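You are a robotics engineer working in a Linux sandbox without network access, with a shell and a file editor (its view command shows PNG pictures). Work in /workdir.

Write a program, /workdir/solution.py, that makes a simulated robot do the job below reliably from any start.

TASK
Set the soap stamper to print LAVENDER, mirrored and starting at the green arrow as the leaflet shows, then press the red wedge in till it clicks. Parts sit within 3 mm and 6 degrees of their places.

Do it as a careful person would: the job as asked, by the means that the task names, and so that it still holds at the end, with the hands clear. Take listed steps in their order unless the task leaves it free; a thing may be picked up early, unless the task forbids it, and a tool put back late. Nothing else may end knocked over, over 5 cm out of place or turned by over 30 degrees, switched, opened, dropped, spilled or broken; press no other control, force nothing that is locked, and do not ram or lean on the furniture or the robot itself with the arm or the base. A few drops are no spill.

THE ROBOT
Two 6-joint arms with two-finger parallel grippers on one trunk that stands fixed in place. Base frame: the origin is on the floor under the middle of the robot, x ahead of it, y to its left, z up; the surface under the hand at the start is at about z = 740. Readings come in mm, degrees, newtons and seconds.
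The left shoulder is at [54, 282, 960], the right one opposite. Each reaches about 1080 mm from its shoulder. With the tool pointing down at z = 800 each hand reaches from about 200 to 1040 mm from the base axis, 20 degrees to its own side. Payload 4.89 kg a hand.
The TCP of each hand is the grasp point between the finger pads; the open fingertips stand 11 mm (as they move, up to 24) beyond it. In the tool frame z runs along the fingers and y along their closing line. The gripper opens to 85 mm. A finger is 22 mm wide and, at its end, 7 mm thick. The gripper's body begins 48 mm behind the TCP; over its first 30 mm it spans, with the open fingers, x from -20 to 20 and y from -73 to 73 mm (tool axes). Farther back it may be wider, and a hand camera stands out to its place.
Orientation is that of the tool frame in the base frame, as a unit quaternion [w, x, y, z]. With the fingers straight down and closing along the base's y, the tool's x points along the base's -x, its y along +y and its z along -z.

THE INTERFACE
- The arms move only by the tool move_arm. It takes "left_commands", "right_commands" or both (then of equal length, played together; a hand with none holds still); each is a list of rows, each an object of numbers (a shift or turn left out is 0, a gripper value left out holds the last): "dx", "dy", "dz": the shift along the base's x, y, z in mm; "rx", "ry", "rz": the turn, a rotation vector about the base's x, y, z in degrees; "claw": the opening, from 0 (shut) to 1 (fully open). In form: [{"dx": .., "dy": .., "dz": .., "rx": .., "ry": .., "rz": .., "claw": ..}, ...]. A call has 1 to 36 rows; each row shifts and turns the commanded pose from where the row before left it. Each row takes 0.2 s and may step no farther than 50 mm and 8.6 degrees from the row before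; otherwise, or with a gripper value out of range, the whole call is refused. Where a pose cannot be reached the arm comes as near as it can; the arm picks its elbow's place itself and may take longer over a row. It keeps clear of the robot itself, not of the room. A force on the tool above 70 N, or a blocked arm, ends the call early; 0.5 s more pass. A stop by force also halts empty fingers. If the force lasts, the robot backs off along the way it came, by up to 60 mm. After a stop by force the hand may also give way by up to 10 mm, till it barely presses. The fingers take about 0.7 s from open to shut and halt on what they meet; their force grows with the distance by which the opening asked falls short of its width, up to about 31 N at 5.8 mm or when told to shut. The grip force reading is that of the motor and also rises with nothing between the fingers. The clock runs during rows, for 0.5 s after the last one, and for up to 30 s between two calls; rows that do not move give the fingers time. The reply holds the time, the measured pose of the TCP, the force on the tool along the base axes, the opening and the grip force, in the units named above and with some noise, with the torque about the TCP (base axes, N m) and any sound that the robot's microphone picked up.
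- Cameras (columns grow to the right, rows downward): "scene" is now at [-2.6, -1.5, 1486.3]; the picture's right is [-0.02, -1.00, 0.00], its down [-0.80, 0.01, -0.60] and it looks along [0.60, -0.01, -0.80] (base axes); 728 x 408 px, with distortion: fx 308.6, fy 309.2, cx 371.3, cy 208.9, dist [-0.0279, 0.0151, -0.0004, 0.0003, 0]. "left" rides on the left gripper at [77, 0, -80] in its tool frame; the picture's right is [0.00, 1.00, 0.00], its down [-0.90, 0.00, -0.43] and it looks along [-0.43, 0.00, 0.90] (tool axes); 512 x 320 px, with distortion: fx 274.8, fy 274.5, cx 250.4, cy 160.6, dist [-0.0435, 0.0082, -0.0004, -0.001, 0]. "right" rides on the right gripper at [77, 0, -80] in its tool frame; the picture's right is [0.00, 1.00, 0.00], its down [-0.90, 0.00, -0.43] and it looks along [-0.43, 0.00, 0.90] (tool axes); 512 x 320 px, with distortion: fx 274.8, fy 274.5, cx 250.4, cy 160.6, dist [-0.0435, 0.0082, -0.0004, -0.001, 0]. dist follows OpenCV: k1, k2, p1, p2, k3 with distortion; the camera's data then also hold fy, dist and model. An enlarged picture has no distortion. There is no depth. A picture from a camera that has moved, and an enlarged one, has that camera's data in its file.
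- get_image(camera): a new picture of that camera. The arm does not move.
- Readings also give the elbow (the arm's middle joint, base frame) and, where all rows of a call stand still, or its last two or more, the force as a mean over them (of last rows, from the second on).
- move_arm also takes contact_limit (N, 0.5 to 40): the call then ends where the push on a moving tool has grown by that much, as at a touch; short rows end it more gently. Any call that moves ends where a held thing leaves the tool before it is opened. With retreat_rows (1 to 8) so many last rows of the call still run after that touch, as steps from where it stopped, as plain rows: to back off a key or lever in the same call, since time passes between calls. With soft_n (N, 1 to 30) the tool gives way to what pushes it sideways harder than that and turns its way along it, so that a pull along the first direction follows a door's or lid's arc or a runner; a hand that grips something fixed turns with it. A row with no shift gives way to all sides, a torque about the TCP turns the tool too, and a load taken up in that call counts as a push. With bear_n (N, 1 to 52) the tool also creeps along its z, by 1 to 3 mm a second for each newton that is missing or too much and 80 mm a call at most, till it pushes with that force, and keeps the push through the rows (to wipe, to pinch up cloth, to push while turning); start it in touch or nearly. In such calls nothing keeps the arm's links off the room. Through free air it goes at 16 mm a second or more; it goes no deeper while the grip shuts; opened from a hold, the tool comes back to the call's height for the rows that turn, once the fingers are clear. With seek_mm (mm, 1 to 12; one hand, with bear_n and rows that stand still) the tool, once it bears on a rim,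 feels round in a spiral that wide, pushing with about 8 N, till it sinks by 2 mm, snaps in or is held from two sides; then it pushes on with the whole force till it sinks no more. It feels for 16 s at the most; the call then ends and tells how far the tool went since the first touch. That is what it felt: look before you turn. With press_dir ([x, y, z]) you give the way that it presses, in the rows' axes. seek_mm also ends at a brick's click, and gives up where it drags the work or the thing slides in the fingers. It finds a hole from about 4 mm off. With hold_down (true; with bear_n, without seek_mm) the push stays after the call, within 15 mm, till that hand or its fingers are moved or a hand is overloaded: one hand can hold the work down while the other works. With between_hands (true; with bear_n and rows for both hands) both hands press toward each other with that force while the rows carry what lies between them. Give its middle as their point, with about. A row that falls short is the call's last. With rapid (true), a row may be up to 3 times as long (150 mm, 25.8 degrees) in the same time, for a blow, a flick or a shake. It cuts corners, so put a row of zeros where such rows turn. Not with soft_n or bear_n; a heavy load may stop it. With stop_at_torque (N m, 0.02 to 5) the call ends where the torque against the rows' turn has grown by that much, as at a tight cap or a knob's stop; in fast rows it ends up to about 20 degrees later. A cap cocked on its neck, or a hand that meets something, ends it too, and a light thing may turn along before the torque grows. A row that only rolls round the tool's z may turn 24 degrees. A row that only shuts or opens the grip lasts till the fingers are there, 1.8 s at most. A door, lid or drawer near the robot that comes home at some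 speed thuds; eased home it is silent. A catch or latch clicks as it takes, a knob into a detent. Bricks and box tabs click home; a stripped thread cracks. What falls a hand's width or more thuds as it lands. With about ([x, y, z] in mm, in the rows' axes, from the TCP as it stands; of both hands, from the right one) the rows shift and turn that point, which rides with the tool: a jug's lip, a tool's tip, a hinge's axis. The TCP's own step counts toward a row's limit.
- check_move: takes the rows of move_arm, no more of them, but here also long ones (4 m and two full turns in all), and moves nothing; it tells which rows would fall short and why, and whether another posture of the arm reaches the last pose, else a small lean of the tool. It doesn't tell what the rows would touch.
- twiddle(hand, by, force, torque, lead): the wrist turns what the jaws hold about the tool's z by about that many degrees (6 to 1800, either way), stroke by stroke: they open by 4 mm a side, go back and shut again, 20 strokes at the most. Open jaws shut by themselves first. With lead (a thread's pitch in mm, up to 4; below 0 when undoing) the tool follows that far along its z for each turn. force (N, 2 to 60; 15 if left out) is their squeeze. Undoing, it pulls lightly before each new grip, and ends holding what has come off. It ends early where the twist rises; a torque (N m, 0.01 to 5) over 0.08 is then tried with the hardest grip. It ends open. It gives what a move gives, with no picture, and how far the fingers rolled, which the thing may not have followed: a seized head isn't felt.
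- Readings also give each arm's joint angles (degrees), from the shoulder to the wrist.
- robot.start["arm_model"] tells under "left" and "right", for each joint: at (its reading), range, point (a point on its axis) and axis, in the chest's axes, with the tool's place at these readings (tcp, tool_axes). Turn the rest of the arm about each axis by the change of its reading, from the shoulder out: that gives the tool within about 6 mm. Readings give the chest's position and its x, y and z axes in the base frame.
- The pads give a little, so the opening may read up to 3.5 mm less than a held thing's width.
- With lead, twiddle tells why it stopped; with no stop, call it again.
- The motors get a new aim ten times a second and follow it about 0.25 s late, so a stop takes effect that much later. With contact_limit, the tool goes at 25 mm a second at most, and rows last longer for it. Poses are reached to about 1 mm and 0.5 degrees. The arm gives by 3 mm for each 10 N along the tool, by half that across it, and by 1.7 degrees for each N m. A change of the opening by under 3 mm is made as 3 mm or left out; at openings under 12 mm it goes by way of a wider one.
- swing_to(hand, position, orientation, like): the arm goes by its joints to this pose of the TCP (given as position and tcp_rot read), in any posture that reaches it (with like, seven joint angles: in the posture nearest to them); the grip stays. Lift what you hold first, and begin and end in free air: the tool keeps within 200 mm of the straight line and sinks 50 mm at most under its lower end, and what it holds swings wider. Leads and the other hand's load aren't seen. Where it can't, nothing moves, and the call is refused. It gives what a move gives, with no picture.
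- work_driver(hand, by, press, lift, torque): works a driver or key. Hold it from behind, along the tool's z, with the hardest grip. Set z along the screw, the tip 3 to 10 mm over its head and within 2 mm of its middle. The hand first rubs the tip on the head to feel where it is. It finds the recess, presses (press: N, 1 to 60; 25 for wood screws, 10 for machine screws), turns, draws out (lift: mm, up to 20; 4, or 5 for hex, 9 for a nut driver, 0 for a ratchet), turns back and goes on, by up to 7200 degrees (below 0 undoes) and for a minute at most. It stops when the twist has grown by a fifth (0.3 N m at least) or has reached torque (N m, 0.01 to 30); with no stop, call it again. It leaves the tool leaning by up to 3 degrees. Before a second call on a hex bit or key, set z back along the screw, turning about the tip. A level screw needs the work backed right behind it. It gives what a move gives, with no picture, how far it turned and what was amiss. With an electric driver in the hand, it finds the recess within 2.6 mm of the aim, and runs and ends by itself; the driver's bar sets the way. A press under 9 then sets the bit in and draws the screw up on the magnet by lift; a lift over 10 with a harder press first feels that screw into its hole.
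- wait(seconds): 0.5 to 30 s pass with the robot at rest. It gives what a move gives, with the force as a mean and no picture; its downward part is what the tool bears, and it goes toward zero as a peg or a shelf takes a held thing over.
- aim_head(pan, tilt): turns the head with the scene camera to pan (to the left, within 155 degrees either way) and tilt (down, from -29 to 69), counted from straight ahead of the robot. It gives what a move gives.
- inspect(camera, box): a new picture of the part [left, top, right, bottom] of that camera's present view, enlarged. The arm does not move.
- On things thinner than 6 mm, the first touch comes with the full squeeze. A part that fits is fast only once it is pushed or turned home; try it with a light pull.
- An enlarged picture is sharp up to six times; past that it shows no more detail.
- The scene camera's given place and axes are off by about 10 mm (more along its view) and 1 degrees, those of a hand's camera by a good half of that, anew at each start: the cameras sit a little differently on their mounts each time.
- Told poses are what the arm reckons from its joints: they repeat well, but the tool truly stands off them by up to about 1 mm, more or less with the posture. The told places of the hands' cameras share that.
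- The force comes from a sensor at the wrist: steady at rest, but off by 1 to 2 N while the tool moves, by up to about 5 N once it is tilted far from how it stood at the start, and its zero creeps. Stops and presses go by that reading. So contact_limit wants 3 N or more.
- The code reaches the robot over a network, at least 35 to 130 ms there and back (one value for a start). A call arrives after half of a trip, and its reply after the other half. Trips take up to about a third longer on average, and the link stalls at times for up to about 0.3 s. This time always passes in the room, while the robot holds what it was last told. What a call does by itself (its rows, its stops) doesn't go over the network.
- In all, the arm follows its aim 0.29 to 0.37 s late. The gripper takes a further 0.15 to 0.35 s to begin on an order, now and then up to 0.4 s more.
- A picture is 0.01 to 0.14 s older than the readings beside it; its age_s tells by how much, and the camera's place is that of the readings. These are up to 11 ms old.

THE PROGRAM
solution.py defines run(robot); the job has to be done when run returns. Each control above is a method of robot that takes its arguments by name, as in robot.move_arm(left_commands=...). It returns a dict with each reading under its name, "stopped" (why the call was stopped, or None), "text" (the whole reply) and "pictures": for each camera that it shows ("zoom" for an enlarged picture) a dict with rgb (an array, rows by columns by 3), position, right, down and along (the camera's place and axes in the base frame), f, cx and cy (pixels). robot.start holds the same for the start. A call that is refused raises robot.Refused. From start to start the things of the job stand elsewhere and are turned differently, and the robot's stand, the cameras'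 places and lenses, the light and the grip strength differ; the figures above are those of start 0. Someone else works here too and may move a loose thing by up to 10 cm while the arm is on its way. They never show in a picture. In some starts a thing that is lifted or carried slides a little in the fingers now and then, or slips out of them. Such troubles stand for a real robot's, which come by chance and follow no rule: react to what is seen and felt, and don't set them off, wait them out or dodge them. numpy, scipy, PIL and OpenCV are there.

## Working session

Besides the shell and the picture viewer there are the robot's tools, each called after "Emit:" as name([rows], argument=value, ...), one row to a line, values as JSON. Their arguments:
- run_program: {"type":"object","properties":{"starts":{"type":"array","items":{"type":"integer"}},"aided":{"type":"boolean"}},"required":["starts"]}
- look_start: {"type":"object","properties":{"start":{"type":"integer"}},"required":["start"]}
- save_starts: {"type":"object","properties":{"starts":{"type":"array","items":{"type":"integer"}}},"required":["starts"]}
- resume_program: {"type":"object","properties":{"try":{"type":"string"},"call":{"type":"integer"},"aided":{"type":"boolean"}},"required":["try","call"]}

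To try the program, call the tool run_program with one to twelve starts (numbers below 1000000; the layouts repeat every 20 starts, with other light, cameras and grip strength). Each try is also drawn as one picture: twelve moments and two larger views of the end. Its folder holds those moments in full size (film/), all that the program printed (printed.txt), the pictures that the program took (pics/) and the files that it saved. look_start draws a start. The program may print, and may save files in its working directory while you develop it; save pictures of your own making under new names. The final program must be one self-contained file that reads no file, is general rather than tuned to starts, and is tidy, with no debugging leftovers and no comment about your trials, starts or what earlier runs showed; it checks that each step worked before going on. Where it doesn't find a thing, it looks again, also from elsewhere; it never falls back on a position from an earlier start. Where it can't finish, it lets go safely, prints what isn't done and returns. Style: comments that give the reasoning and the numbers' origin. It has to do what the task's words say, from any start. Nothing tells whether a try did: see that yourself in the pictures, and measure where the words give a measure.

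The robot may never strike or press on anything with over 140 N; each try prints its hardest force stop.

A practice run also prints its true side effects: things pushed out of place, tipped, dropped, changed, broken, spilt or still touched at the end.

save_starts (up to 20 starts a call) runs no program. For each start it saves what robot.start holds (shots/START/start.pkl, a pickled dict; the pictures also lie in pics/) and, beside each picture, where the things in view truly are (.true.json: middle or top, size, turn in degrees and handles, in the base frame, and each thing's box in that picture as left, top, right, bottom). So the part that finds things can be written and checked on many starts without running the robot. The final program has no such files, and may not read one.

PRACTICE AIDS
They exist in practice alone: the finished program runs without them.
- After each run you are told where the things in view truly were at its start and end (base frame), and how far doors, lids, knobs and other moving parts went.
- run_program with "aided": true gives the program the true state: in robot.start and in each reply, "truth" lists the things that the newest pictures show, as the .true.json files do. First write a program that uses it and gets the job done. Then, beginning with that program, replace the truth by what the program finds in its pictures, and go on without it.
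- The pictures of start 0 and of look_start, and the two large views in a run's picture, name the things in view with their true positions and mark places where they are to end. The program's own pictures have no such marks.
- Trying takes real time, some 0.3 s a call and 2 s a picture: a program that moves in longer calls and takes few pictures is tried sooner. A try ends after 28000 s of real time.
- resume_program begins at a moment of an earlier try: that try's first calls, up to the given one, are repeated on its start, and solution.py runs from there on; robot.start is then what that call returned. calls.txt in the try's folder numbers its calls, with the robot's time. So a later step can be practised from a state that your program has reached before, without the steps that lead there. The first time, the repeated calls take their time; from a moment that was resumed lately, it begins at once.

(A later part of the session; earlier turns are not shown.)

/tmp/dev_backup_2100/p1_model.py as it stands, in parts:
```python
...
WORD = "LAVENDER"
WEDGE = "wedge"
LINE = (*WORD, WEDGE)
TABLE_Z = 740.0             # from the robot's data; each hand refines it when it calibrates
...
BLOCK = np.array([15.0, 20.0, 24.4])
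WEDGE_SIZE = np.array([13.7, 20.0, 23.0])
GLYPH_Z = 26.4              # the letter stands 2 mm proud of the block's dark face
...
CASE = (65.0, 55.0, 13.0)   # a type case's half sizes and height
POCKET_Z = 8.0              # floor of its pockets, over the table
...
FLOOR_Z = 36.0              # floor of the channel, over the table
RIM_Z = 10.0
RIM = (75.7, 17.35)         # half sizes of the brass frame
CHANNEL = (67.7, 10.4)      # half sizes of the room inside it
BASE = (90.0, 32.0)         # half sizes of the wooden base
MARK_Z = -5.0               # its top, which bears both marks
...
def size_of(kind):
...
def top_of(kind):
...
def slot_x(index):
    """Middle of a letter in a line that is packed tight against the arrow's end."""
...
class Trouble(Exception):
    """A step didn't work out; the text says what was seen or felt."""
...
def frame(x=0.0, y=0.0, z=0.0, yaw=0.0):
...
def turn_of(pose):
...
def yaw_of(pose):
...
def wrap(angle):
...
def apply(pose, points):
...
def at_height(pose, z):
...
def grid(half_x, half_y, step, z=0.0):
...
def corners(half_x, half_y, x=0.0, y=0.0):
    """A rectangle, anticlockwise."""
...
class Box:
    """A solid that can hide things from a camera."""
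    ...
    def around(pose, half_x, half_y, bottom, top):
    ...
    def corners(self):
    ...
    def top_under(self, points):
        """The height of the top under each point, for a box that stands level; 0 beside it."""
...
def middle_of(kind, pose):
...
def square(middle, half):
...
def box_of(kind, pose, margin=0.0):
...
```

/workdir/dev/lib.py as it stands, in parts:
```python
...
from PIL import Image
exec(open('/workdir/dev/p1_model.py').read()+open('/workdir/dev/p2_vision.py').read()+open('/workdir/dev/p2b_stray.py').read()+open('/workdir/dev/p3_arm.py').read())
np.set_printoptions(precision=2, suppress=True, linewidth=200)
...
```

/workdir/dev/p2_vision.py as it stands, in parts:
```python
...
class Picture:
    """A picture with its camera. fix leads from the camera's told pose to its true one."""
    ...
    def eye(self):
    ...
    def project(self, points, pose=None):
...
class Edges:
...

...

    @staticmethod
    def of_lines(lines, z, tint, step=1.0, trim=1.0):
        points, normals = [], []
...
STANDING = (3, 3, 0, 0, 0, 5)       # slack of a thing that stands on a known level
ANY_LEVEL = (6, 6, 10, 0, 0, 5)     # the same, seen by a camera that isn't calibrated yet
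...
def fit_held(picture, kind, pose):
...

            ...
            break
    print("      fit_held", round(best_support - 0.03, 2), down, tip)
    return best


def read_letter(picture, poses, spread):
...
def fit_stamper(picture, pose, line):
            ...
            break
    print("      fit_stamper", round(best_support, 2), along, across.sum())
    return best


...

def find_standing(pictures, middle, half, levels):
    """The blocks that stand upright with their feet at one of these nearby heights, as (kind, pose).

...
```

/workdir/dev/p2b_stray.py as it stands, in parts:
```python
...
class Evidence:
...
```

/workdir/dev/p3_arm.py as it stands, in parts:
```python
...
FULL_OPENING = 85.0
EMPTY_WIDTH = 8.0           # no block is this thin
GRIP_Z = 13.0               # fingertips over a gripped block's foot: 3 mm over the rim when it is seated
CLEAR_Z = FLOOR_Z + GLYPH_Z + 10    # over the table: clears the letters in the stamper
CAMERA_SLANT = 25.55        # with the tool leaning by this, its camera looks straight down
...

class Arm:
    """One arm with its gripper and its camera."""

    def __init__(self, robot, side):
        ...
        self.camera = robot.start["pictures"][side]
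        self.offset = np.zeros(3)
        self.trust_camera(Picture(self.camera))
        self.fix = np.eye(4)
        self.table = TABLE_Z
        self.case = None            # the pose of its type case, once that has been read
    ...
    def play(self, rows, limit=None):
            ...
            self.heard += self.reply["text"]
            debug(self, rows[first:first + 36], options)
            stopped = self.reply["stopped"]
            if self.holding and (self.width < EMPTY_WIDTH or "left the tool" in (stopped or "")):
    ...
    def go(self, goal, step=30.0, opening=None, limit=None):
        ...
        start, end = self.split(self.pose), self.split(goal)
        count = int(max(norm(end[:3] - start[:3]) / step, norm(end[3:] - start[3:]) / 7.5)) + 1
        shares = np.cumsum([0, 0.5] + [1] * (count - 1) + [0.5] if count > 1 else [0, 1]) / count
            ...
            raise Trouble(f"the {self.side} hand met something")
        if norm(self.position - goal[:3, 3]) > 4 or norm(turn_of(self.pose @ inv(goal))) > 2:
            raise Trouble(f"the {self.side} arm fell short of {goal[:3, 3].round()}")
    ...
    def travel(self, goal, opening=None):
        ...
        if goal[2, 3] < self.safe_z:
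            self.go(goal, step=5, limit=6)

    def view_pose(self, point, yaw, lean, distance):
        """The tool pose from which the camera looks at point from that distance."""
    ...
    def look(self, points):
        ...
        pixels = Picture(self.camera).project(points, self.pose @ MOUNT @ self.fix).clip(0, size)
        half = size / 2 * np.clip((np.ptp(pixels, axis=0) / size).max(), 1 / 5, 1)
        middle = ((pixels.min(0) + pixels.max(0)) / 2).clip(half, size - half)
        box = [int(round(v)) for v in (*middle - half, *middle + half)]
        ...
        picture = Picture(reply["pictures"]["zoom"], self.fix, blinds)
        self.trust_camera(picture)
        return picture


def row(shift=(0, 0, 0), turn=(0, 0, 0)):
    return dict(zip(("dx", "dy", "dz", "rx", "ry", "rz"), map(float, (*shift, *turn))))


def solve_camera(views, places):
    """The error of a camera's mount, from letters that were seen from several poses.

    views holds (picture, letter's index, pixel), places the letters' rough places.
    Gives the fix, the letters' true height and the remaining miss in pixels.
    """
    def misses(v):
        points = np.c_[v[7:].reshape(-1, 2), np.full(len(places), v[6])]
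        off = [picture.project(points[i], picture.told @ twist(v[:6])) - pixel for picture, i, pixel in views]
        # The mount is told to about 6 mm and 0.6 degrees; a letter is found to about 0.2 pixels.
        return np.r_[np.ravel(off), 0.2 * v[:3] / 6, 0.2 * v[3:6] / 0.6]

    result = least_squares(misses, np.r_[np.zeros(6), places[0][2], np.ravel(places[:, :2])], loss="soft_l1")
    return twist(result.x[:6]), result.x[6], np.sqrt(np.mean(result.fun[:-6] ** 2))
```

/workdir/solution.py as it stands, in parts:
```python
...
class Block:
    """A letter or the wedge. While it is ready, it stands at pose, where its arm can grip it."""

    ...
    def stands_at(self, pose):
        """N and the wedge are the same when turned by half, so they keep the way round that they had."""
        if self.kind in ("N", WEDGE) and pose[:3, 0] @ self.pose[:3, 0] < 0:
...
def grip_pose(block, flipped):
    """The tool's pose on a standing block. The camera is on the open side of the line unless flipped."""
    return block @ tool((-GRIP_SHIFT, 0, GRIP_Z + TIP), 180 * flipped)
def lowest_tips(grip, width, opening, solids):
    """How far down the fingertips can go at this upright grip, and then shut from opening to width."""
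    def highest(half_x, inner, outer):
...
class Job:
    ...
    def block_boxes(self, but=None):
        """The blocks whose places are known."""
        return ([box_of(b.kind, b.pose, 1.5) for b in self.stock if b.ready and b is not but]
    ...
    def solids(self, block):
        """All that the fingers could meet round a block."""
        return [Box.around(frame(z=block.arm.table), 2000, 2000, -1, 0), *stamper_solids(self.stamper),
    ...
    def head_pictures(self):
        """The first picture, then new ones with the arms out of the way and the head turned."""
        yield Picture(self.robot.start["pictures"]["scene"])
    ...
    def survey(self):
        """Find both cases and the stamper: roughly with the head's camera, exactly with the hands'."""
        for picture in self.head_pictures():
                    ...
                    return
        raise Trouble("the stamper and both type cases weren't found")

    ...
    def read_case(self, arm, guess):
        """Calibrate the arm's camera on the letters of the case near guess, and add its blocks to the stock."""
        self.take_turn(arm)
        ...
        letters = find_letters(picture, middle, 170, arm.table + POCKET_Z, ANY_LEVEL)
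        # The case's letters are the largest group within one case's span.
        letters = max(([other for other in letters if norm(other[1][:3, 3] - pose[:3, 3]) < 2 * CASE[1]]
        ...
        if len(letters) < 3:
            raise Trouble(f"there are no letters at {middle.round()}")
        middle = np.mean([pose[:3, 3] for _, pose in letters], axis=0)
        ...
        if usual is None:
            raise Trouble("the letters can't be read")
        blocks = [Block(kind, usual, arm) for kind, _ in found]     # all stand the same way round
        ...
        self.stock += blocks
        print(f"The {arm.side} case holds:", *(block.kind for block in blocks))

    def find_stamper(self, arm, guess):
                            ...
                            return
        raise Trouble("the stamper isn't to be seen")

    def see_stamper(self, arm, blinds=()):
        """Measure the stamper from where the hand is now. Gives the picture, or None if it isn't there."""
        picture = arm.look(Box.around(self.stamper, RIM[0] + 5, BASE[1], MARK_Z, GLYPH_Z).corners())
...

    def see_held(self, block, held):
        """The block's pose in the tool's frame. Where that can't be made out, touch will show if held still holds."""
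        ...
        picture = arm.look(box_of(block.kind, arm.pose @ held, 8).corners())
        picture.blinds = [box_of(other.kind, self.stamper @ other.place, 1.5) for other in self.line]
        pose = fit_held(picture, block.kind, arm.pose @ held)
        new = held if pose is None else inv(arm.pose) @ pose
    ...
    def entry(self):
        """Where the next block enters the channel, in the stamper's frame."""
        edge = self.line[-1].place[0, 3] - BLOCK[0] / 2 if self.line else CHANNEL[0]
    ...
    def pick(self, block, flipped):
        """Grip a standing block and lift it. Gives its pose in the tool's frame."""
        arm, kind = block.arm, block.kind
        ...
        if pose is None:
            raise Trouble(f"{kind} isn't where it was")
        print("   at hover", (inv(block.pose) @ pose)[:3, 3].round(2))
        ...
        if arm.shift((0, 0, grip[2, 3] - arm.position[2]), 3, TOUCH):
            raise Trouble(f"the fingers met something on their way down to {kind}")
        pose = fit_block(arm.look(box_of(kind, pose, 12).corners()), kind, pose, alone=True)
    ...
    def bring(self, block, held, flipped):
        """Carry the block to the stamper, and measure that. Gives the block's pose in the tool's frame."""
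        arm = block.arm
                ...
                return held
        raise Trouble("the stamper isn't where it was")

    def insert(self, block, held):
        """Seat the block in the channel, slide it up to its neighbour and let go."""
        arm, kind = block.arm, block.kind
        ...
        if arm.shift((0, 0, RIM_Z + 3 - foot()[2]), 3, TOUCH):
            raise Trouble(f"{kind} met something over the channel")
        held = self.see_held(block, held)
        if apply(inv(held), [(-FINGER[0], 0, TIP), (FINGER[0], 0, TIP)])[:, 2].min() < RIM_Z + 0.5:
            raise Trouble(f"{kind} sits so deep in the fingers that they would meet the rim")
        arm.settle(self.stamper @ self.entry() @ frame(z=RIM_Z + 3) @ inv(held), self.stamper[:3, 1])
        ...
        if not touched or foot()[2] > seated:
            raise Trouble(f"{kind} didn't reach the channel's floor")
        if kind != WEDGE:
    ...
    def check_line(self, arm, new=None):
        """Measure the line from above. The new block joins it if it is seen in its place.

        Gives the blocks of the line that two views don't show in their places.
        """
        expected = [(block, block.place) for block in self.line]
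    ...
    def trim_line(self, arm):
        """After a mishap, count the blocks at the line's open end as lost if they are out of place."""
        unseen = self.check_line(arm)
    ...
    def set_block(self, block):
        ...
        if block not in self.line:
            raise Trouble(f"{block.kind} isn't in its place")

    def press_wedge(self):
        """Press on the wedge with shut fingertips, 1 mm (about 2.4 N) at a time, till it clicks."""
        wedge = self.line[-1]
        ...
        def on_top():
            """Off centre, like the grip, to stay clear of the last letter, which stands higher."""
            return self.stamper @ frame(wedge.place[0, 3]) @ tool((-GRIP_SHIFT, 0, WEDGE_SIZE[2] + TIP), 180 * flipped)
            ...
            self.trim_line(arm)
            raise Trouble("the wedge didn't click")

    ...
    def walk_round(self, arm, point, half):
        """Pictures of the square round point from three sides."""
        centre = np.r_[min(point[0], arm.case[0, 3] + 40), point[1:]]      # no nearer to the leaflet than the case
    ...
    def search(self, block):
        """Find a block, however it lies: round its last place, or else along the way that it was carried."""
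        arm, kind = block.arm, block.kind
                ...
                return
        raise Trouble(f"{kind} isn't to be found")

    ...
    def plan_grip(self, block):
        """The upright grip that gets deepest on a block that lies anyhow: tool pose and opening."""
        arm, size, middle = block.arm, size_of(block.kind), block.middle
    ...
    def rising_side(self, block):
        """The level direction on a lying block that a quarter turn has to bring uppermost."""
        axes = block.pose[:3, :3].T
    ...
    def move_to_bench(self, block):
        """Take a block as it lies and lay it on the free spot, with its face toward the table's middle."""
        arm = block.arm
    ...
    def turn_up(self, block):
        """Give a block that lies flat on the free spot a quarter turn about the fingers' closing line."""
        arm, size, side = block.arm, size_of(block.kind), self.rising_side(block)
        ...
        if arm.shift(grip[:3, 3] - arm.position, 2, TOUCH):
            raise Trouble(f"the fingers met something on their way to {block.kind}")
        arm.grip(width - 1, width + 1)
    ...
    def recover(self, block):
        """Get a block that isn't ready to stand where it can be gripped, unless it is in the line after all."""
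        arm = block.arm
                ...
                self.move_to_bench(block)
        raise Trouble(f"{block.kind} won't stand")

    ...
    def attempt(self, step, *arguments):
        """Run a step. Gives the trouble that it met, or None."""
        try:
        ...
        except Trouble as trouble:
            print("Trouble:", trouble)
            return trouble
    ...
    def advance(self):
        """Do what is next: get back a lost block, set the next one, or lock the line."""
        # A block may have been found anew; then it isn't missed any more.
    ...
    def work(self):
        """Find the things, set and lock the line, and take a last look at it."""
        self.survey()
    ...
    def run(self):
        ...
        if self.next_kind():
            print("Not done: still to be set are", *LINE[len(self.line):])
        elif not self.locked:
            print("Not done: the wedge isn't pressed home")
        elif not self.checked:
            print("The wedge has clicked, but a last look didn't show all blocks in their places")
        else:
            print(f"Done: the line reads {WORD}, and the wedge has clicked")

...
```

```bash
cd /workdir && cp -r dev /tmp/dev_before_tidy && cat > dev/p4_job.py <<'EOF'
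# ------------------------------------------------------------------ the job

# The fingers are 22 mm wide and a block only 15, so they take it off centre, toward the open
# end of the line: their edge then stays 3 mm short of the neighbour.
GRIP_SHIFT = 6.5
GRIP_OPENING = 34.0         # 7 mm of air beside the block, and more to the next row of the case
ENTRY_GAP = 2.2             # a letter goes down this far from its neighbour, then slides up to it
MOST_PRESS = 40.0           # push fits take up to 30 N
MOST_STEPS = 80             # the job has 10 steps; the rest is for what goes wrong
MOST_IN_VAIN = 6            # steps in a row that may fail for another reason than a slip
AROUND = 140.0              # half size of a search: a thing is moved by up to 100 mm, or rolls about as far
# To stand up a lying block, the tool swings from the first lean to the second. It ends with
# the camera on the low side, so that lean is the smaller one.
TURN_LEANS = (55.0, -35.0)


class Block:
    """A letter or the wedge. While it is ready, it stands at pose, where its arm can grip it."""

    def __init__(self, kind, pose, arm, ready=True):
        self.kind, self.pose, self.arm, self.ready = kind, pose, arm, ready
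        self.place = None       # its pose in the stamper's frame, once it is set

    @property
    def middle(self):
        return middle_of(self.kind, self.pose)

    def stands_at(self, pose):
        """N and the wedge are the same when turned by half, so they keep the way round that they had."""
        if self.kind in ("N", WEDGE) and pose[:3, 0] @ self.pose[:3, 0] < 0:
            pose = pose @ frame(yaw=180)
        self.pose, self.ready = pose, True


def grip_pose(block, flipped):
    """The tool's pose on a standing block. The camera is on the open side of the line unless flipped."""
    return block @ tool((-GRIP_SHIFT, 0, GRIP_Z + TIP), 180 * flipped)


def lowest_tips(grip, width, opening, solids):
    """How far down the fingertips can go at this upright grip, and then shut from opening to width."""
    def highest(half_x, inner, outer):
        strip = grid(half_x, (outer - inner) / 2, 1)
        points = np.concatenate([apply(grip @ frame(y=side * (inner + outer) / 2), strip) for side in (1, -1)])
        return max(solid.top_under(points).max() for solid in solids)

    # The margins are about 2 mm. From 32 mm over their tips, the fingers' links stand out by 35 mm.
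    return max(highest(FINGER[0] + 1.5, width / 2 + 2, opening / 2 + FINGER[1] + 2) + 2,
               highest(20, width / 2 + 2, opening / 2 + 35) - 30)


def attempt(step, *arguments):
    """Run a step. Gives the trouble that it met, or None."""
    try:
        step(*arguments)
    except Trouble as trouble:
        print("Trouble:", trouble)
        return trouble
    return None


class Job:
    def __init__(self, robot):
        self.robot = robot
        self.arms = [Arm(robot, "left"), Arm(robot, "right")]
        self.stamper = None     # its pose as last seen
        self.line = []          # the blocks that are set, from the arrow on
        self.stock = []         # the others
        self.locked = False     # the wedge has clicked
        self.checked = False    # and a last look has shown every block in its place

    def take_turn(self, arm):
        """Both arms work at the stamper, so one moves at a time and the other waits aside."""
        for other in self.arms:
            if other is not arm:
                other.park()

    def next_kind(self):
        return LINE[len(self.line)] if len(self.line) < len(LINE) else None

    def line_layout(self):
        return [(block.kind, block.place) for block in self.line]

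    def block_boxes(self, but=None):
        """The blocks whose places are known."""
        return ([box_of(b.kind, b.pose, 1.5) for b in self.stock if b.ready and b is not but]
                + [box_of(b.kind, self.stamper @ b.place, 0.5) for b in self.line])

    def solids(self, block):
        """All that the fingers could meet round a block."""
        return [Box.around(frame(z=block.arm.table), 2000, 2000, -1, 0), *stamper_solids(self.stamper),
                *(Box.around(arm.case, *CASE[:2], 0, CASE[2]) for arm in self.arms), *self.block_boxes(but=block)]

    # ---- finding things

    def head_pictures(self):
        """The first picture, then new ones with the arms out of the way and the head turned."""
        yield Picture(self.robot.start["pictures"]["scene"])
        for pan in (0, 15, -15):
            for arm in self.arms:
                arm.park()
            self.robot.aim_head(pan=pan, tilt=52)       # down at the middle of the reach
            yield Picture(self.robot.get_image(camera="scene")["pictures"]["scene"])

    def survey(self):
        """Find both cases and the stamper: roughly with the head's camera, exactly with the hands'."""
        ahead = (600, 0)            # the middle of what both arms reach
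        for picture in self.head_pictures():
            cases = find_cases(picture, ahead, 520)
            for rough in find_frames(picture, ahead, 400, TABLE_Z + FLOOR_Z)[:2]:
                middle = rough[:3, 3]
                for arm in self.arms[::-1]:
                    # A case stands beside the stamper; what lies far behind them is the leaflet.
                    beside = [place for place in cases
                              if 80 < (place[1] - middle[1]) * arm.outward < 450 and place[0] < middle[0] + 150]
                    for place in sorted(beside, key=lambda place: norm(place - middle))[:2]:
                        if arm.case is None:
                            attempt(self.read_case, arm, place)
                if all(arm.case is not None for arm in self.arms):
                    attempt(self.find_stamper, self.arms[0], middle)
                if self.stamper is not None:
                    return
        raise Trouble("the stamper and both type cases weren't found")

    def read_case(self, arm, guess):
        """Calibrate the arm's camera on the letters of the case near guess, and add its blocks to the stock."""
        self.take_turn(arm)
        middle = np.r_[guess[:2], arm.table + POCKET_Z + GLYPH_Z]
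        letters = find_letters(arm.view(middle, 130, 300), middle, 170, arm.table + POCKET_Z, ANY_LEVEL)
        # The case's letters are the largest group within one case's span.
        letters = max(([other for other in letters if norm(other[1][:3, 3] - pose[:3, 3]) < 2 * CASE[1]]
                       for _, pose in letters), key=len, default=[])
        if len(letters) < 3:
            raise Trouble(f"there are no letters at {middle.round()}")
        middle = np.mean([pose[:3, 3] for _, pose in letters], axis=0)
        pictures = arm.calibrate(letters)
        found = find_standing(pictures, middle, 80, [arm.table + POCKET_Z])
        usual = next((pose for kind, pose in found if kind not in ("N", WEDGE)), None)
        if usual is None:
            raise Trouble("the letters can't be read")
        blocks = [Block(kind, usual, arm) for kind, _ in found]     # all stand the same way round
        for block, (_, pose) in zip(blocks, found):
            block.stands_at(pose)
        places = apply(inv(usual), [block.pose[:3, 3] for block in blocks])
        arm.case = at_height(usual @ frame(*(places.min(0) + places.max(0)) / 2), arm.table)
        self.stock += blocks
        print(f"The {arm.side} case holds", *(block.kind for block in blocks))

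    def find_stamper(self, arm, guess):
        """Find the stamper round guess: from high up, then from close by. If need be, from other sides too."""
        self.take_turn(arm)
        floor_z = arm.table + FLOOR_Z
        middle = np.r_[guess[:2], floor_z]
        for turn in (0, 60, -60):
            yaw = arm.easy_yaw(middle) + turn
            for rough in find_frames(arm.view(middle, 200, 350, 0, yaw), middle, 220, floor_z)[:2]:
                if norm(rough[:3, 3] - middle) > 150:       # it is moved by 100 mm at the most
                    continue
                picture = arm.view(rough[:3, 3], 105, 220, yaw=yaw)
                for closer in find_frames(picture, rough[:3, 3], 100, floor_z)[:1]:
                    for way in (closer, closer @ frame(yaw=180)):
                        pose = fit_stamper(picture, way, self.line_layout()) if shows_marks(picture, way) else None
                        if pose is not None:
                            self.stamper = pose
                            return
        raise Trouble("the stamper isn't to be seen")

    def see_stamper(self, arm, blinds=()):
        """Measure the stamper from where the hand is now. Gives the picture, or None if it isn't there."""
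        picture = arm.look(Box.around(self.stamper, RIM[0] + 5, BASE[1], MARK_Z, GLYPH_Z).corners())
        picture.blinds += blinds
        pose = fit_stamper(picture, self.stamper, self.line_layout())
        if pose is None:
            return None
        self.stamper = pose
        return picture

    @staticmethod
    def see_held(block, held):
        """The block's pose in the tool's frame. If that can't be made out, it stays held, and touch will tell."""
        arm = block.arm
        picture = arm.look(box_of(block.kind, arm.pose @ held, 8).corners())
        picture.blinds = []
        pose = fit_held(picture, block.kind, arm.pose @ held)
        return held if pose is None else inv(arm.pose) @ pose

    # ---- setting a block

    def entry(self):
        """Where the next block enters the channel, in the stamper's frame."""
        edge = self.line[-1].place[0, 3] - BLOCK[0] / 2 if self.line else CHANNEL[0]
        if self.next_kind() == WEDGE:
            return frame((edge - CHANNEL[0]) / 2)       # the middle of the gap that is left
        return frame(edge - ENTRY_GAP - BLOCK[0] / 2)

    def pick(self, block, flipped):
        """Grip a standing block and lift it. Gives its pose in the tool's frame."""
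        arm, kind = block.arm, block.kind
        over = frame(z=top_of(kind) - GRIP_Z + 5)       # fingertips 5 mm over the block's top
        arm.travel(over @ grip_pose(block.pose, flipped), opening=GRIP_OPENING)
        picture = arm.look(box_of(kind, block.pose, 12).corners())
        pose = block.pose
        if kind != WEDGE:
            score, letter, read = read_letter(picture, [pose @ frame(yaw=turn) for turn in (-6, 0, 6)], 6)
            pose = read if score > GOOD_MATCH and letter == kind else pose
        pose = fit_block(picture, kind, pose, alone=True)
        if pose is None:
            raise Trouble(f"{kind} isn't where it was")
        block.pose, grip = pose, grip_pose(pose, flipped)
        arm.settle(over @ grip, grip[:3, 1])
        if arm.shift((0, 0, grip[2, 3] - arm.position[2]), 3, TOUCH):
            raise Trouble(f"the fingers met something on their way down to {kind}")
        pose = fit_block(arm.look(box_of(kind, pose, 12).corners()), kind, pose, alone=True)
        held = inv(arm.pose) @ (block.pose if pose is None else pose)
        arm.grip(BLOCK[1] - 1, BLOCK[1])
        arm.shift((0, 0, 9), 3)         # slowly out of the pocket, which is 5 mm deep
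        arm.rise_to(arm.safe_z)
        return self.see_held(block, held)

    def bring(self, block, held, flipped):
        """Carry the block to the stamper, and measure that. Gives the block's pose in the tool's frame."""
        arm = block.arm
        # The block hides what lies beyond it, so a camera on the open side goes past the entry to see the line.
        for past, higher in ((0, 0), (-25, 40)) if flipped else ((45, 0), (70, 40)):
            arm.go(self.stamper @ self.entry() @ frame(past, 0, CLEAR_Z - FLOOR_Z + higher) @ inv(held), step=25)
            held = self.see_held(block, held)
            if self.see_stamper(arm, [box_of(block.kind, arm.pose @ held, 2)]):
                return held
        raise Trouble("the stamper isn't where it was")

    def insert(self, block, held):
        """Seat the block in the channel, slide it up to its neighbour and let go."""
        arm, kind = block.arm, block.kind

        def foot():
            return (inv(self.stamper) @ arm.pose @ held)[:3, 3]

        arm.go(self.stamper @ self.entry() @ frame(z=CLEAR_Z - FLOOR_Z) @ inv(held))
        if arm.shift((0, 0, RIM_Z + 3 - foot()[2]), 3, TOUCH):
            raise Trouble(f"{kind} met something over the channel")
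        held = self.see_held(block, held)           # a last look, 3 mm over the rim
        if apply(inv(held), [(-FINGER[0], 0, TIP), (FINGER[0], 0, TIP)])[:, 2].min() < RIM_Z + 0.5:
            raise Trouble(f"{kind} sits so deep in the fingers that they would meet the rim")
        arm.settle(self.stamper @ self.entry() @ frame(z=RIM_Z + 3) @ inv(held), self.stamper[:3, 1])
        touched = arm.shift((0, 0, -foot()[2] - 6), 1, TOUCH)       # aimed 6 mm too deep: the floor stops it
        # A block that is caught on the rim stays 8 mm up. The wedge stays 2 to 3 mm up until it is pressed.
        seated = 6 if kind == WEDGE else 3.5
        if foot()[2] > seated:
            held = self.see_held(block, held)       # it may only have slid in the fingers
        if not touched or foot()[2] > seated:
            raise Trouble(f"{kind} didn't reach the channel's floor")
        if kind != WEDGE:
            # Just off the floor, and a little too far: the arm gives, and the line ends up tight.
            arm.shift((0, 0, 0.7))
            arm.shift((slot_x(len(self.line)) + 1.2 - foot()[0]) * self.stamper[:3, 0], 0.5, TOUCH)
        block.pose = self.stamper @ frame(foot()[0])
        arm.set_opening(BLOCK[1] + 10)
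        arm.shift((0, 0, 20))

    def check_line(self, arm, new=None):
        """Measure the line from above. The new block joins it if it is seen in its place.

        Gives the blocks of the line that two views don't show in their places.
        """
        expected = [(block, block.place) for block in self.line]
        if new is not None:
            expected.append((new, self.entry() @ frame(ENTRY_GAP * (new.kind != WEDGE))))
        yaw = yaw_of(self.stamper)
        yaw += 180 * round(wrap(arm.easy_yaw(self.stamper[:3, 3]) - yaw) / 180)
        seen = None
        for lean, distance in ((STEEP_LEAN, 200), (0, 240)):
            arm.travel(arm.view_pose(apply(self.stamper, (0, 0, RIM_Z)), yaw, lean, distance), opening=FULL_OPENING)
            picture = self.see_stamper(arm, [box_of(new.kind, self.stamper @ expected[-1][1], 2)] if new else [])
            if picture is None:
                continue
            seen = seen or set()
            for block, place in expected:
                pose = fit_block(picture, block.kind, self.stamper @ place)
                if pose is None:
                    continue
                # Up to 3 mm along the line are closed up by the next block. Across it, the channel
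                # leaves a seated block 0.4 mm and 3 degrees of play; the rest is for measuring.
                found = inv(self.stamper) @ pose
                if abs(found[0, 3] - place[0, 3]) < 3 and abs(found[1, 3]) < 1.5 and abs(yaw_of(found)) < 4.5:
                    block.place = found
                    seen.add(block)
            if len(seen) == len(expected):
                break
        if seen is None:
            raise Trouble("the stamper isn't where it was")
        if new in seen:
            self.stock.remove(new)
            self.line.append(new)
            print(f"{new.kind} is set")
        return [block for block in self.line if block not in seen]

    def trim_line(self, arm):
        """After a mishap, count the blocks at the line's open end as lost if they are out of place."""
        unseen = self.check_line(arm)
        while self.line and self.line[-1] in unseen:
            block = self.line.pop()
            block.pose = self.stamper @ block.place
            self.stock.append(block)

    def set_block(self, block):
        arm = block.arm
        self.take_turn(arm)
        block.ready, arm.heard = False, ""
        # Of the two ways to grip it, take the one that keeps the wrist's last joint further from its stop.
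        places = (block.pose, self.stamper)
        flipped = max((False, True), key=lambda way: min(arm.roll_left(grip_pose(pose, way)) for pose in places))
        held = self.pick(block, flipped)
        held = self.bring(block, held, flipped)
        self.insert(block, held)
        self.check_line(arm, block)
        if block not in self.line:
            raise Trouble(f"{block.kind} isn't in its place")

    def press_wedge(self):
        """Press on the wedge with shut fingertips, 1 mm (about 2.4 N) at a time, till it clicks."""
        wedge = self.line[-1]
        arm = wedge.arm
        self.take_turn(arm)
        flipped = max((False, True), key=lambda way: arm.roll_left(grip_pose(self.stamper, way)))

        def over(height):
            """Off centre, like the grip, to stay clear of the last letter, which stands higher."""
            return self.stamper @ tool((wedge.place[0, 3] - GRIP_SHIFT, 0, WEDGE_SIZE[2] + TIP + height), 180 * flipped)

        def clicked():
            return "snap" in arm.heard or "click" in arm.heard

        arm.travel(over(35), opening=FULL_OPENING)
        if not self.see_stamper(arm):
            self.find_stamper(arm, self.stamper[:3, 3])
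            arm.travel(over(35))
        arm.set_opening(0)
        arm.go(over(12), step=5, limit=TOUCH)
        idle = arm.force[2]
        on_wedge = arm.shift((0, 0, -17), 1, TOUCH) and abs(arm.position[2] - over(0)[2, 3]) < 8
        for _ in range(24):         # enough for MOST_PRESS and the wedge's way
            if not on_wedge or clicked() or arm.force[2] - idle > MOST_PRESS:
                break
            arm.play([row((0, 0, -1)), row(), row()])       # rows at rest give a steady force
        self.locked = clicked()
        arm.shift((0, 0, 30))
        if not self.locked:
            self.trim_line(arm)
            raise Trouble("the wedge didn't click")

    # ---- getting back a block that fell or was moved

    @staticmethod
    def walk_round(arm, point, half):
        """Pictures of the square round point from three sides."""
        centre = np.r_[min(point[0], arm.case[0, 3] + 40), point[1:]]      # keep off the leaflet behind the cases
        pictures = []
        for turn in (120, 0, -120):
            arm.travel(arm.view_pose(centre, arm.easy_yaw(centre) + turn, 0, 300), opening=FULL_OPENING)
            pictures.append(arm.look(square(point, half)))
        return pictures

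    def restock(self, arm, pictures, middle, half):
        """Give each block that is seen standing outside the line to the nearest one of its kind in the stock."""
        found = (find_standing(pictures, middle, half, arm.table + np.array([POCKET_Z, 0, CASE[2]]))
                 + find_standing(pictures, self.stamper[:3, 3], RIM[0], [self.stamper[2, 3]]))
        found = [(kind, pose) for kind, pose in found
                 if all(norm((pose - self.stamper @ block.place)[:2, 3]) > BLOCK[0] / 2 for block in self.line)]
        pairs = [(norm(pose[:3, 3] - block.pose[:3, 3]), i, block)
                 for i, (kind, pose) in enumerate(found) for block in self.stock if block.kind == kind]
        taken = set()
        for _, i, block in sorted(pairs, key=lambda pair: pair[:2]):
            if not taken & {i, block}:
                taken |= {i, block}
                before = block.pose
                block.stands_at(found[i][1])
                if block.kind not in LINE:      # a spare letter stays in its pocket, so it shows how its case moved
                    block.arm.case = block.pose @ inv(before) @ block.arm.case
        self.stock += [Block(kind, pose, arm) for i, (kind, pose) in enumerate(found) if i not in taken]

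    def search(self, block):
        """Find a block, however it lies: round its last place, or else along the way that it was carried."""
        arm, kind = block.arm, block.kind

        def on_table(point):
            return np.r_[point[:2], arm.table + CASE[2]], AROUND

        # Brass on brass shows only from close by, so the channel is gone over in three parts.
        areas = [on_table(block.middle), *((apply(self.stamper, (x, 0, RIM_Z)), 35) for x in (0, -50, 50)),
                 on_table(arm.case[:3, 3]), on_table(self.stamper[:3, 3]), on_table(self.bench(block))]
        for middle, size in areas:
            for half in (size, 25):     # the second round is a close look at the best guess
                pictures = self.walk_round(arm, middle, half)
                self.restock(arm, pictures, middle, half)
                if block.ready:
                    return
                views = [Evidence(picture, kind, self.stamper, self.block_boxes()) for picture in pictures]
                pose, score = find_stray(views, kind, middle, half, self.solids(block))
                middle = middle_of(kind, pose)
            if score > GOOD_STRAY:
                block.pose = pose
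                return
        raise Trouble(f"{kind} isn't to be found")

    def bench(self, block):
        """A free spot of the table in front of the arm's case, with room for the hand to lean."""
        arm, solids = block.arm, self.solids(block)
        spots = [arm.case[:3, 3] + (x, y * arm.outward, 0) for x, y in ((-150, 70), (-240, 70), (-230, -80))]
        return min(spots, key=lambda spot: max(solid.top_under(spot + grid(70, 70, 5)).max() for solid in solids))

    @staticmethod
    def lower(block):
        """Set the held block down under the hand: briskly till the fingertips are 30 mm up, then slowly."""
        arm = block.arm
        tips = apply(arm.pose, (0, 0, TIP))
        if not arm.shift((0, 0, min(0, arm.table + 30 - tips[2])), 3, TOUCH):
            arm.shift((0, 0, -32), 1, TOUCH)
        block.pose = frame(*tips[:2], arm.table, yaw_of(block.pose))
        arm.set_opening(arm.width + 20)
        arm.shift(-35 * arm.pose[:3, 2])

    def put_on_bench(self, block, turn=0.0):
        """Set the held block down on the free spot, turned by that much, or as far as the wrist can."""
        arm = block.arm
        goal = tool((*self.bench(block)[:2], arm.safe_z), arm.split(arm.pose)[5] + turn)
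        while arm.roll_left(goal) < 8:
            goal = goal @ frame(yaw=5)
        arm.travel(goal)
        self.lower(block)

    def plan_grip(self, block):
        """The upright grip that gets deepest on a block that lies anyhow: tool pose and opening."""
        arm, size, middle = block.arm, size_of(block.kind), block.middle
        solids = self.solids(block)
        top = middle[2] + (abs(block.pose[2, :3]) * size / 2).max()
        plans = []
        for axis, air, aside in itertools.product(range(3), (8, 4), (0, 4, -4, 8, -8, 12, -12)):
            x, y, slope = block.pose[:3, axis]
            if abs(slope) > 0.75:       # these faces look more up and down than sideways
                continue
            width = abs(np.array([x, y, 0]) @ block.pose[:3, :3]) @ size / np.hypot(x, y)
            yaw = np.degrees(np.arctan2(-x, y))
            grip = tool(middle, yaw + 180 * round(wrap(arm.easy_yaw(middle) - yaw) / 180)) @ frame(aside)
            tips = max(middle[2] - 6, lowest_tips(grip, width, width + 2 * air, solids))
            # Depth counts most; then square faces, the middle of the block and air beside it.
            worth = min(top - tips, 11) - 12 * abs(slope) - 0.3 * abs(aside) + 0.3 * air
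            plans.append((worth, at_height(grip, tips + TIP), width + 2 * air))
        return max(plans, key=lambda plan: plan[0])[1:]

    @staticmethod
    def rising_side(block):
        """The level direction on a lying block that a quarter turn has to bring uppermost."""
        axes = block.pose[:3, :3].T
        if abs(axes[2, 2]) < 0.7:
            side = axes[2]
        else:       # on its head it needs two turns, and any side will do
            side = min((*axes[:2], *-axes[:2]), key=lambda axis: axis[1] * block.arm.outward)
        return side * (1, 1, 0) / norm(side[:2])

    def move_to_bench(self, block):
        """Take a block as it lies and lay it on the free spot, with its face toward the table's middle."""
        arm = block.arm
        grip, opening = self.plan_grip(block)
        arm.travel(frame(z=22) @ grip, opening=opening)
        if arm.shift((0, 0, grip[2, 3] - arm.position[2]), 1.5, TOUCH):
            arm.shift((0, 0, 1.5))      # just off what was touched; that may be deep enough
        arm.grip(WEDGE_SIZE[0], GLYPH_Z + 4)
        arm.shift((0, 0, 12), 3)
        x, y, _ = self.rising_side(block)
        upright = block.pose[2, 2] > 0.7
        self.put_on_bench(block, 0 if upright else -90 * arm.outward - np.degrees(np.arctan2(y, x)))

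    def turn_up(self, block):
        """Give a block that lies flat on the free spot a quarter turn about the fingers' closing line."""
        arm, size, side = block.arm, size_of(block.kind), self.rising_side(block)
        length, width = (abs(way @ block.pose[:3, :3]) @ size for way in (side, np.cross(side, (0, 0, 1))))
        # At either lean, the fingertips' lower corner has to stay 2.5 mm over the table.
        first, second = (FINGER[0] * abs(np.sin(np.radians(lean))) + 2.5 for lean in TURN_LEANS)
        tips = block.middle + max(0, second - length / 2) * side
        tips[2] = max(tips[2], arm.table + first)
        yaw = np.degrees(np.arctan2(side[1], side[0]))
        grip, turned = (tool(tips, yaw, lean) @ frame(z=-TIP) for lean in TURN_LEANS)
        arm.travel(grip @ frame(z=-35), opening=width + 20)
        if arm.shift(grip[:3, 3] - arm.position, 2, TOUCH):
            raise Trouble(f"the fingers met something on their way to {block.kind}")
        arm.grip(width - 1, width + 1)
        arm.shift((0, 0, 35), 5)        # more than the block's longest side
        arm.go(frame(z=35) @ turned)
        self.lower(block)

    def recover(self, block):
        """Get a block that isn't ready to stand where it can be gripped, unless it is in the line after all."""
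        if block.arm.holding:
            self.put_on_bench(block)
        arm = block.arm = min(self.arms, key=lambda arm: norm(arm.case[:3, 3] - block.middle))
        self.find_stamper(arm, self.stamper[:3, 3])
        self.check_line(arm, block if block.kind == self.next_kind() else None)
        if block in self.line:
            return
        for _ in range(6):          # on its head, it is moved, turned, turned again and seen standing; two to spare
            self.search(block)
            if block.ready:
                tips = lowest_tips(grip_pose(block.pose, False), BLOCK[1], GRIP_OPENING, self.solids(block))
                if tips <= block.pose[2, 3] + GRIP_Z:
                    self.trim_line(arm)
                    return
                block.ready = False     # it stands, but too close to something for the usual grip
            flat = abs(block.pose[2, :3]).max() > 0.95 and block.pose[2, 2] < 0.7
            if (flat and norm((block.middle - self.bench(block))[:2]) < 40
                    and self.rising_side(block)[1] * arm.outward < -0.8):
                self.turn_up(block)
            else:
                self.move_to_bench(block)
        raise Trouble(f"{block.kind} won't stand")

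    # ---- the whole

    def next_block(self):
        """A lost block comes first, since it may lie in the way; then the next one of the line."""
        # A block may have been found anew, and then it isn't missed any more.
        needed, ready = LINE[len(self.line):], [block.kind for block in self.stock if block.ready]
        self.stock = [b for b in self.stock if b.ready or ready.count(b.kind) < needed.count(b.kind)]
        blocks = [b for b in self.stock if not b.ready] + [b for b in self.stock if b.kind == needed[0]]
        if blocks:
            return blocks[0]
        # It has never been seen, so it is searched for at the case that had fewer blocks.
        arm = min(self.arms, key=lambda arm: sum(block.arm is arm for block in self.stock + self.line))
        self.stock.append(Block(needed[0], arm.case, arm, ready=False))
        return self.stock[-1]

    def advance(self):
        """Do what is next: get back a lost block, set the next one, or lock the line."""
        if self.next_kind() is None:
            self.press_wedge()
            return
        block = self.next_block()
        try:
            (self.set_block if block.ready else self.recover)(block)
        except Dropped:
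            block.pose = frame(*block.arm.position[:2], block.arm.table, yaw_of(block.pose))
            raise

    def work(self):
        """Find the things, set and lock the line, and take a last look at it."""
        self.survey()
        in_vain = 0
        for _ in range(MOST_STEPS):
            trouble = attempt(self.advance)
            in_vain = 0 if trouble is None or isinstance(trouble, Dropped) else in_vain + 1
            if self.locked or in_vain == MOST_IN_VAIN:
                break
        if self.locked:
            self.checked = not self.check_line(self.line[-1].arm)

    def finish(self):
        """Put down what is still held, take the hands away and tell how the job stands."""
        for block in self.stock:
            if block.arm.holding and not block.ready:
                attempt(self.put_on_bench, block)
        for arm in self.arms:
            attempt(arm.park)
        if self.next_kind():
            print("Not done: still to be set are", *LINE[len(self.line):])
        elif not self.locked:
            print("Not done: the wedge isn't pressed home")
        elif not self.checked:
            print("The wedge has clicked, but a last look didn't show all blocks in their places")
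        else:
            print(f"Done: the line reads {WORD}, and the wedge has clicked")


def run(robot):
    job = Job(robot)
    attempt(job.work)
    job.finish()
EOF
python3 - <<'EOF'
def edit(p):
    global s,path
    path=p; s=open(p).read()
def rep(a,b):
    global s
    assert s.count(a)==1,(s.count(a),a)
    s=s.replace(a,b)
def save(): open(path,'w').write(s)

# keep the line's blocks as blinds for the held block's side edges
edit('dev/p4_job.py')
rep('''    @staticmethod
    def see_held(block, held):''','''    def see_held(self, block, held):''')
rep("        picture.blinds = []\n","        picture.blinds = [box_of(other.kind, self.stamper @ other.place, 1.5) for other in self.line]\n")
save()

edit('dev/p3_arm.py')
rep("            debug(self, rows[first:first + 36], options)\n","")
rep("EMPTY_WIDTH = 8.0           # no block is this thin\n","EMPTY_WIDTH = 8.0           # no block is this thin\nTOUCH = 6.0                 # a push that stands clear of the force reading's 1 to 2 N of error\n")
rep("self.go(goal, step=5, limit=6)","self.go(goal, step=5, limit=TOUCH)")
rep('''    def view_pose(''','''    def park(self):
        """Wait high up and to the side, where the other arm doesn't work."""
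        home = tool((480, 400 * self.outward, TABLE_Z + 220), 0)
        if norm(self.position - home[:3, 3]) > 10:
            self.travel(home, opening=FULL_OPENING)

    def view_pose(''')
rep('''        self.trust_camera(picture)
        return picture


def row(shift=(0, 0, 0), turn=(0, 0, 0)):
    return dict(zip(("dx", "dy", "dz", "rx", "ry", "rz"), map(float, (*shift, *turn))))
''','''        self.trust_camera(picture)
        return picture

    def calibrate(self, letters):
        """Find the camera's error and the table's height from more views of these letters. Gives the pictures.

        The told mount is off by many mm, and the channel leaves a block less than one.
        """
        places = np.array([(*pose[:2, 3], self.table + POCKET_Z + GLYPH_Z) for _, pose in letters])
        middle = (places.min(0) + places.max(0)) / 2
        # Turns show the camera's offset from the tool's axis, leans its height, shifts its angles.
        pictures = []
        for turn, lean, distance, aside in ((70, 0, 170, (35, 0)), (140, 15, 240, (0, 40)), (-70, 20, 170, (-35, 0)),
                                            (-140, 0, 220, (0, -40)), (0, 25, 170, (0, 0))):
            self.travel(self.view_pose(middle + (*aside, 0), self.easy_yaw(middle) + turn, lean, distance))
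            pictures.append(self.look(square(middle, CASE[1])))
        # The letters are found more exactly once the camera is roughly right, hence two rounds.
        for slack in (ANY_LEVEL, STANDING):
            views = []
            for picture in pictures:
                for letter, pose in find_letters(picture, middle, 75, self.table + POCKET_Z, slack):
                    seen = apply(pose, (0, 0, GLYPH_Z))
                    i = norm((places - seen)[:, :2], axis=1).argmin()
                    if letters[i][0] == letter:
                        views.append((picture, i, picture.project(seen)))
            if len(views) < 14:         # about half of the 5 x 5 or 5 x 6 that there are to be seen
                raise Trouble("the letters aren't where they were")
            fix, height, miss = solve_camera(views, places)
            if miss > 0.9:              # pixels: several times what finding a letter is good to
                raise Trouble("the views of the case don't agree")
            self.fix, self.table = fix, height - GLYPH_Z - POCKET_Z
            for picture in pictures:
                picture.pose = picture.told @ self.fix
        return pictures[::-1]           # the steepest first
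''')
rep('''class Arm:
''','''def row(shift=(0, 0, 0), turn=(0, 0, 0)):
    return dict(zip(("dx", "dy", "dz", "rx", "ry", "rz"), map(float, (*shift, *turn))))


class Arm:
''')
a=s.index("def solve_camera("); sc=s[a:].rstrip()+"\n\n\n"; s=s[:a]
rep("class Arm:\n",sc+"class Arm:\n")
rep('''        self.offset = np.zeros(3)
        self.trust_camera(Picture(self.camera))
        self.fix = np.eye(4)
''','''        self.offset = np.zeros(3)
        self.trust_camera(Picture(self.camera))
        self.fix = np.eye(4)        # the error of the camera's mount, once that is calibrated
''')
rep('''        count = int(max(norm(end[:3]''','''        # A row may turn by 8.6 degrees; 7.5 leave room for lean and yaw not adding up exactly.
        count = int(max(norm(end[:3]''')
rep('''        half = size / 2 * np.clip((np.ptp(pixels, axis=0) / size).max(), 1 / 5, 1)
''','''        half = size / 2 * np.clip((np.ptp(pixels, axis=0) / size).max(), 1 / 5, 1)      # sharp up to 6 times
''')
rep('''        if norm(self.position - goal[:3, 3]) > 4 or''','''        # Poses are reached to about 1 mm and 0.5 degrees, so four times that is a failure.
        if norm(self.position - goal[:3, 3]) > 4 or''')
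save()

edit('dev/p2_vision.py')
rep('    print("      fit_held", round(best_support - 0.03, 2), down, tip)\n','')
rep('    print("      fit_stamper", round(best_support, 2), along, across.sum())\n','')
save()
EOF
cat > dev/dbg.py <<'EOF'


import builtins


def print(*args):
    with open("log.txt", "a") as log:
        builtins.print(*args, file=log)
    if str(args[0]).startswith(("Not done", "Done", "The wedge has")):
        builtins.print(*args)


class Spy:
    def __init__(self, robot):
        self._robot = robot

    def __getattr__(self, name):
        return getattr(self._robot, name)

    def move_arm(self, **k):
        r = self._robot.move_arm(**k)
        s = "left" if "left_commands" in k else "right"
        rows = k[s + "_commands"]
        tot = [round(sum(x.get(q, 0) for x in rows), 1) for q in ("dx", "dy", "dz", "rz")]
        known = ("left_", "right_", "chest", "head", "time", "left joints", "right joints", "stopped in")
        extra = [l for l in r["text"].split("\n") if not l.startswith(known)]
        print(f"      [{r['time']}] {s[0]} {len(rows)} {tot} {k.get('contact_limit', '')} -> {r[s+'_position']} F{r[s+'_force']} w{r[s+'_width']} {(r['stopped'] or '')[:110]} {extra or ''}")
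        return r


def spy(owner, name, show):
    old = getattr(owner, name) if owner else globals()[name]

    def new(*a, **k):
        r = old(*a, **k)
        print("  ", name, *show(r, *a))
        return r
    setattr(owner, name, new) if owner else globals().update({name: new})


spy(None, "find_stray", lambda r, v, kind, *a: (middle_of(kind, r[0]).round(1), r[0][:3, 2].round(2), round(r[1], 2)))
spy(None, "solve_camera", lambda r, v, p: (len(v), round(r[2], 2), r[0][:3, 3].round(2), turn_of(r[0]).round(2), r[1]))
spy(None, "fit_held", lambda r, *a: (r is not None,))
spy(None, "fit_stamper", lambda r, *a: (None,) if r is None else (r[:3, 3].round(1), yaw_of(r).round(1)))
spy(None, "find_standing", lambda r, *a: [k for k, _ in r])
spy(Job, "check_line", lambda r, j, *a: ["unseen", *[b.kind for b in r], "|", *[f"{b.kind} {b.place[0, 3] - slot_x(i):.1f} {b.place[1, 3]:.1f} {yaw_of(b.place):.1f} |" for i, b in enumerate(j.line)]])
_run = run


def run(robot):
    _run(Spy(robot))
EOF
cat > dev/build.sh <<'EOF'
cd /workdir; cat dev/p1_model.py dev/p2_vision.py dev/p2b_stray.py dev/p3_arm.py dev/p4_job.py "$@" > solution.py; python3 -c "import solution"
EOF
sh dev/build.sh; awk 'length>120{print FILENAME": "FNR": "length}' solution.py; python3 -m pyflakes solution.py 2>&1 | head; grep -n "print(" solution.py; wc -l solution.py
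```

```text
python3.13: No module named pyflakes
1054:        print("Trouble:", trouble)
1144:        print(f"The {arm.side} case holds", *(block.kind for block in blocks))
1290:            print(f"{new.kind} is set")
1559:            print("Not done: still to be set are", *LINE[len(self.line):])
1561:            print("Not done: the wedge isn't pressed home")
1563:            print("The wedge has clicked, but a last look didn't show all blocks in their places")
1565:            print(f"Done: the line reads {WORD}, and the wedge has clicked")
1571 solution.py
```

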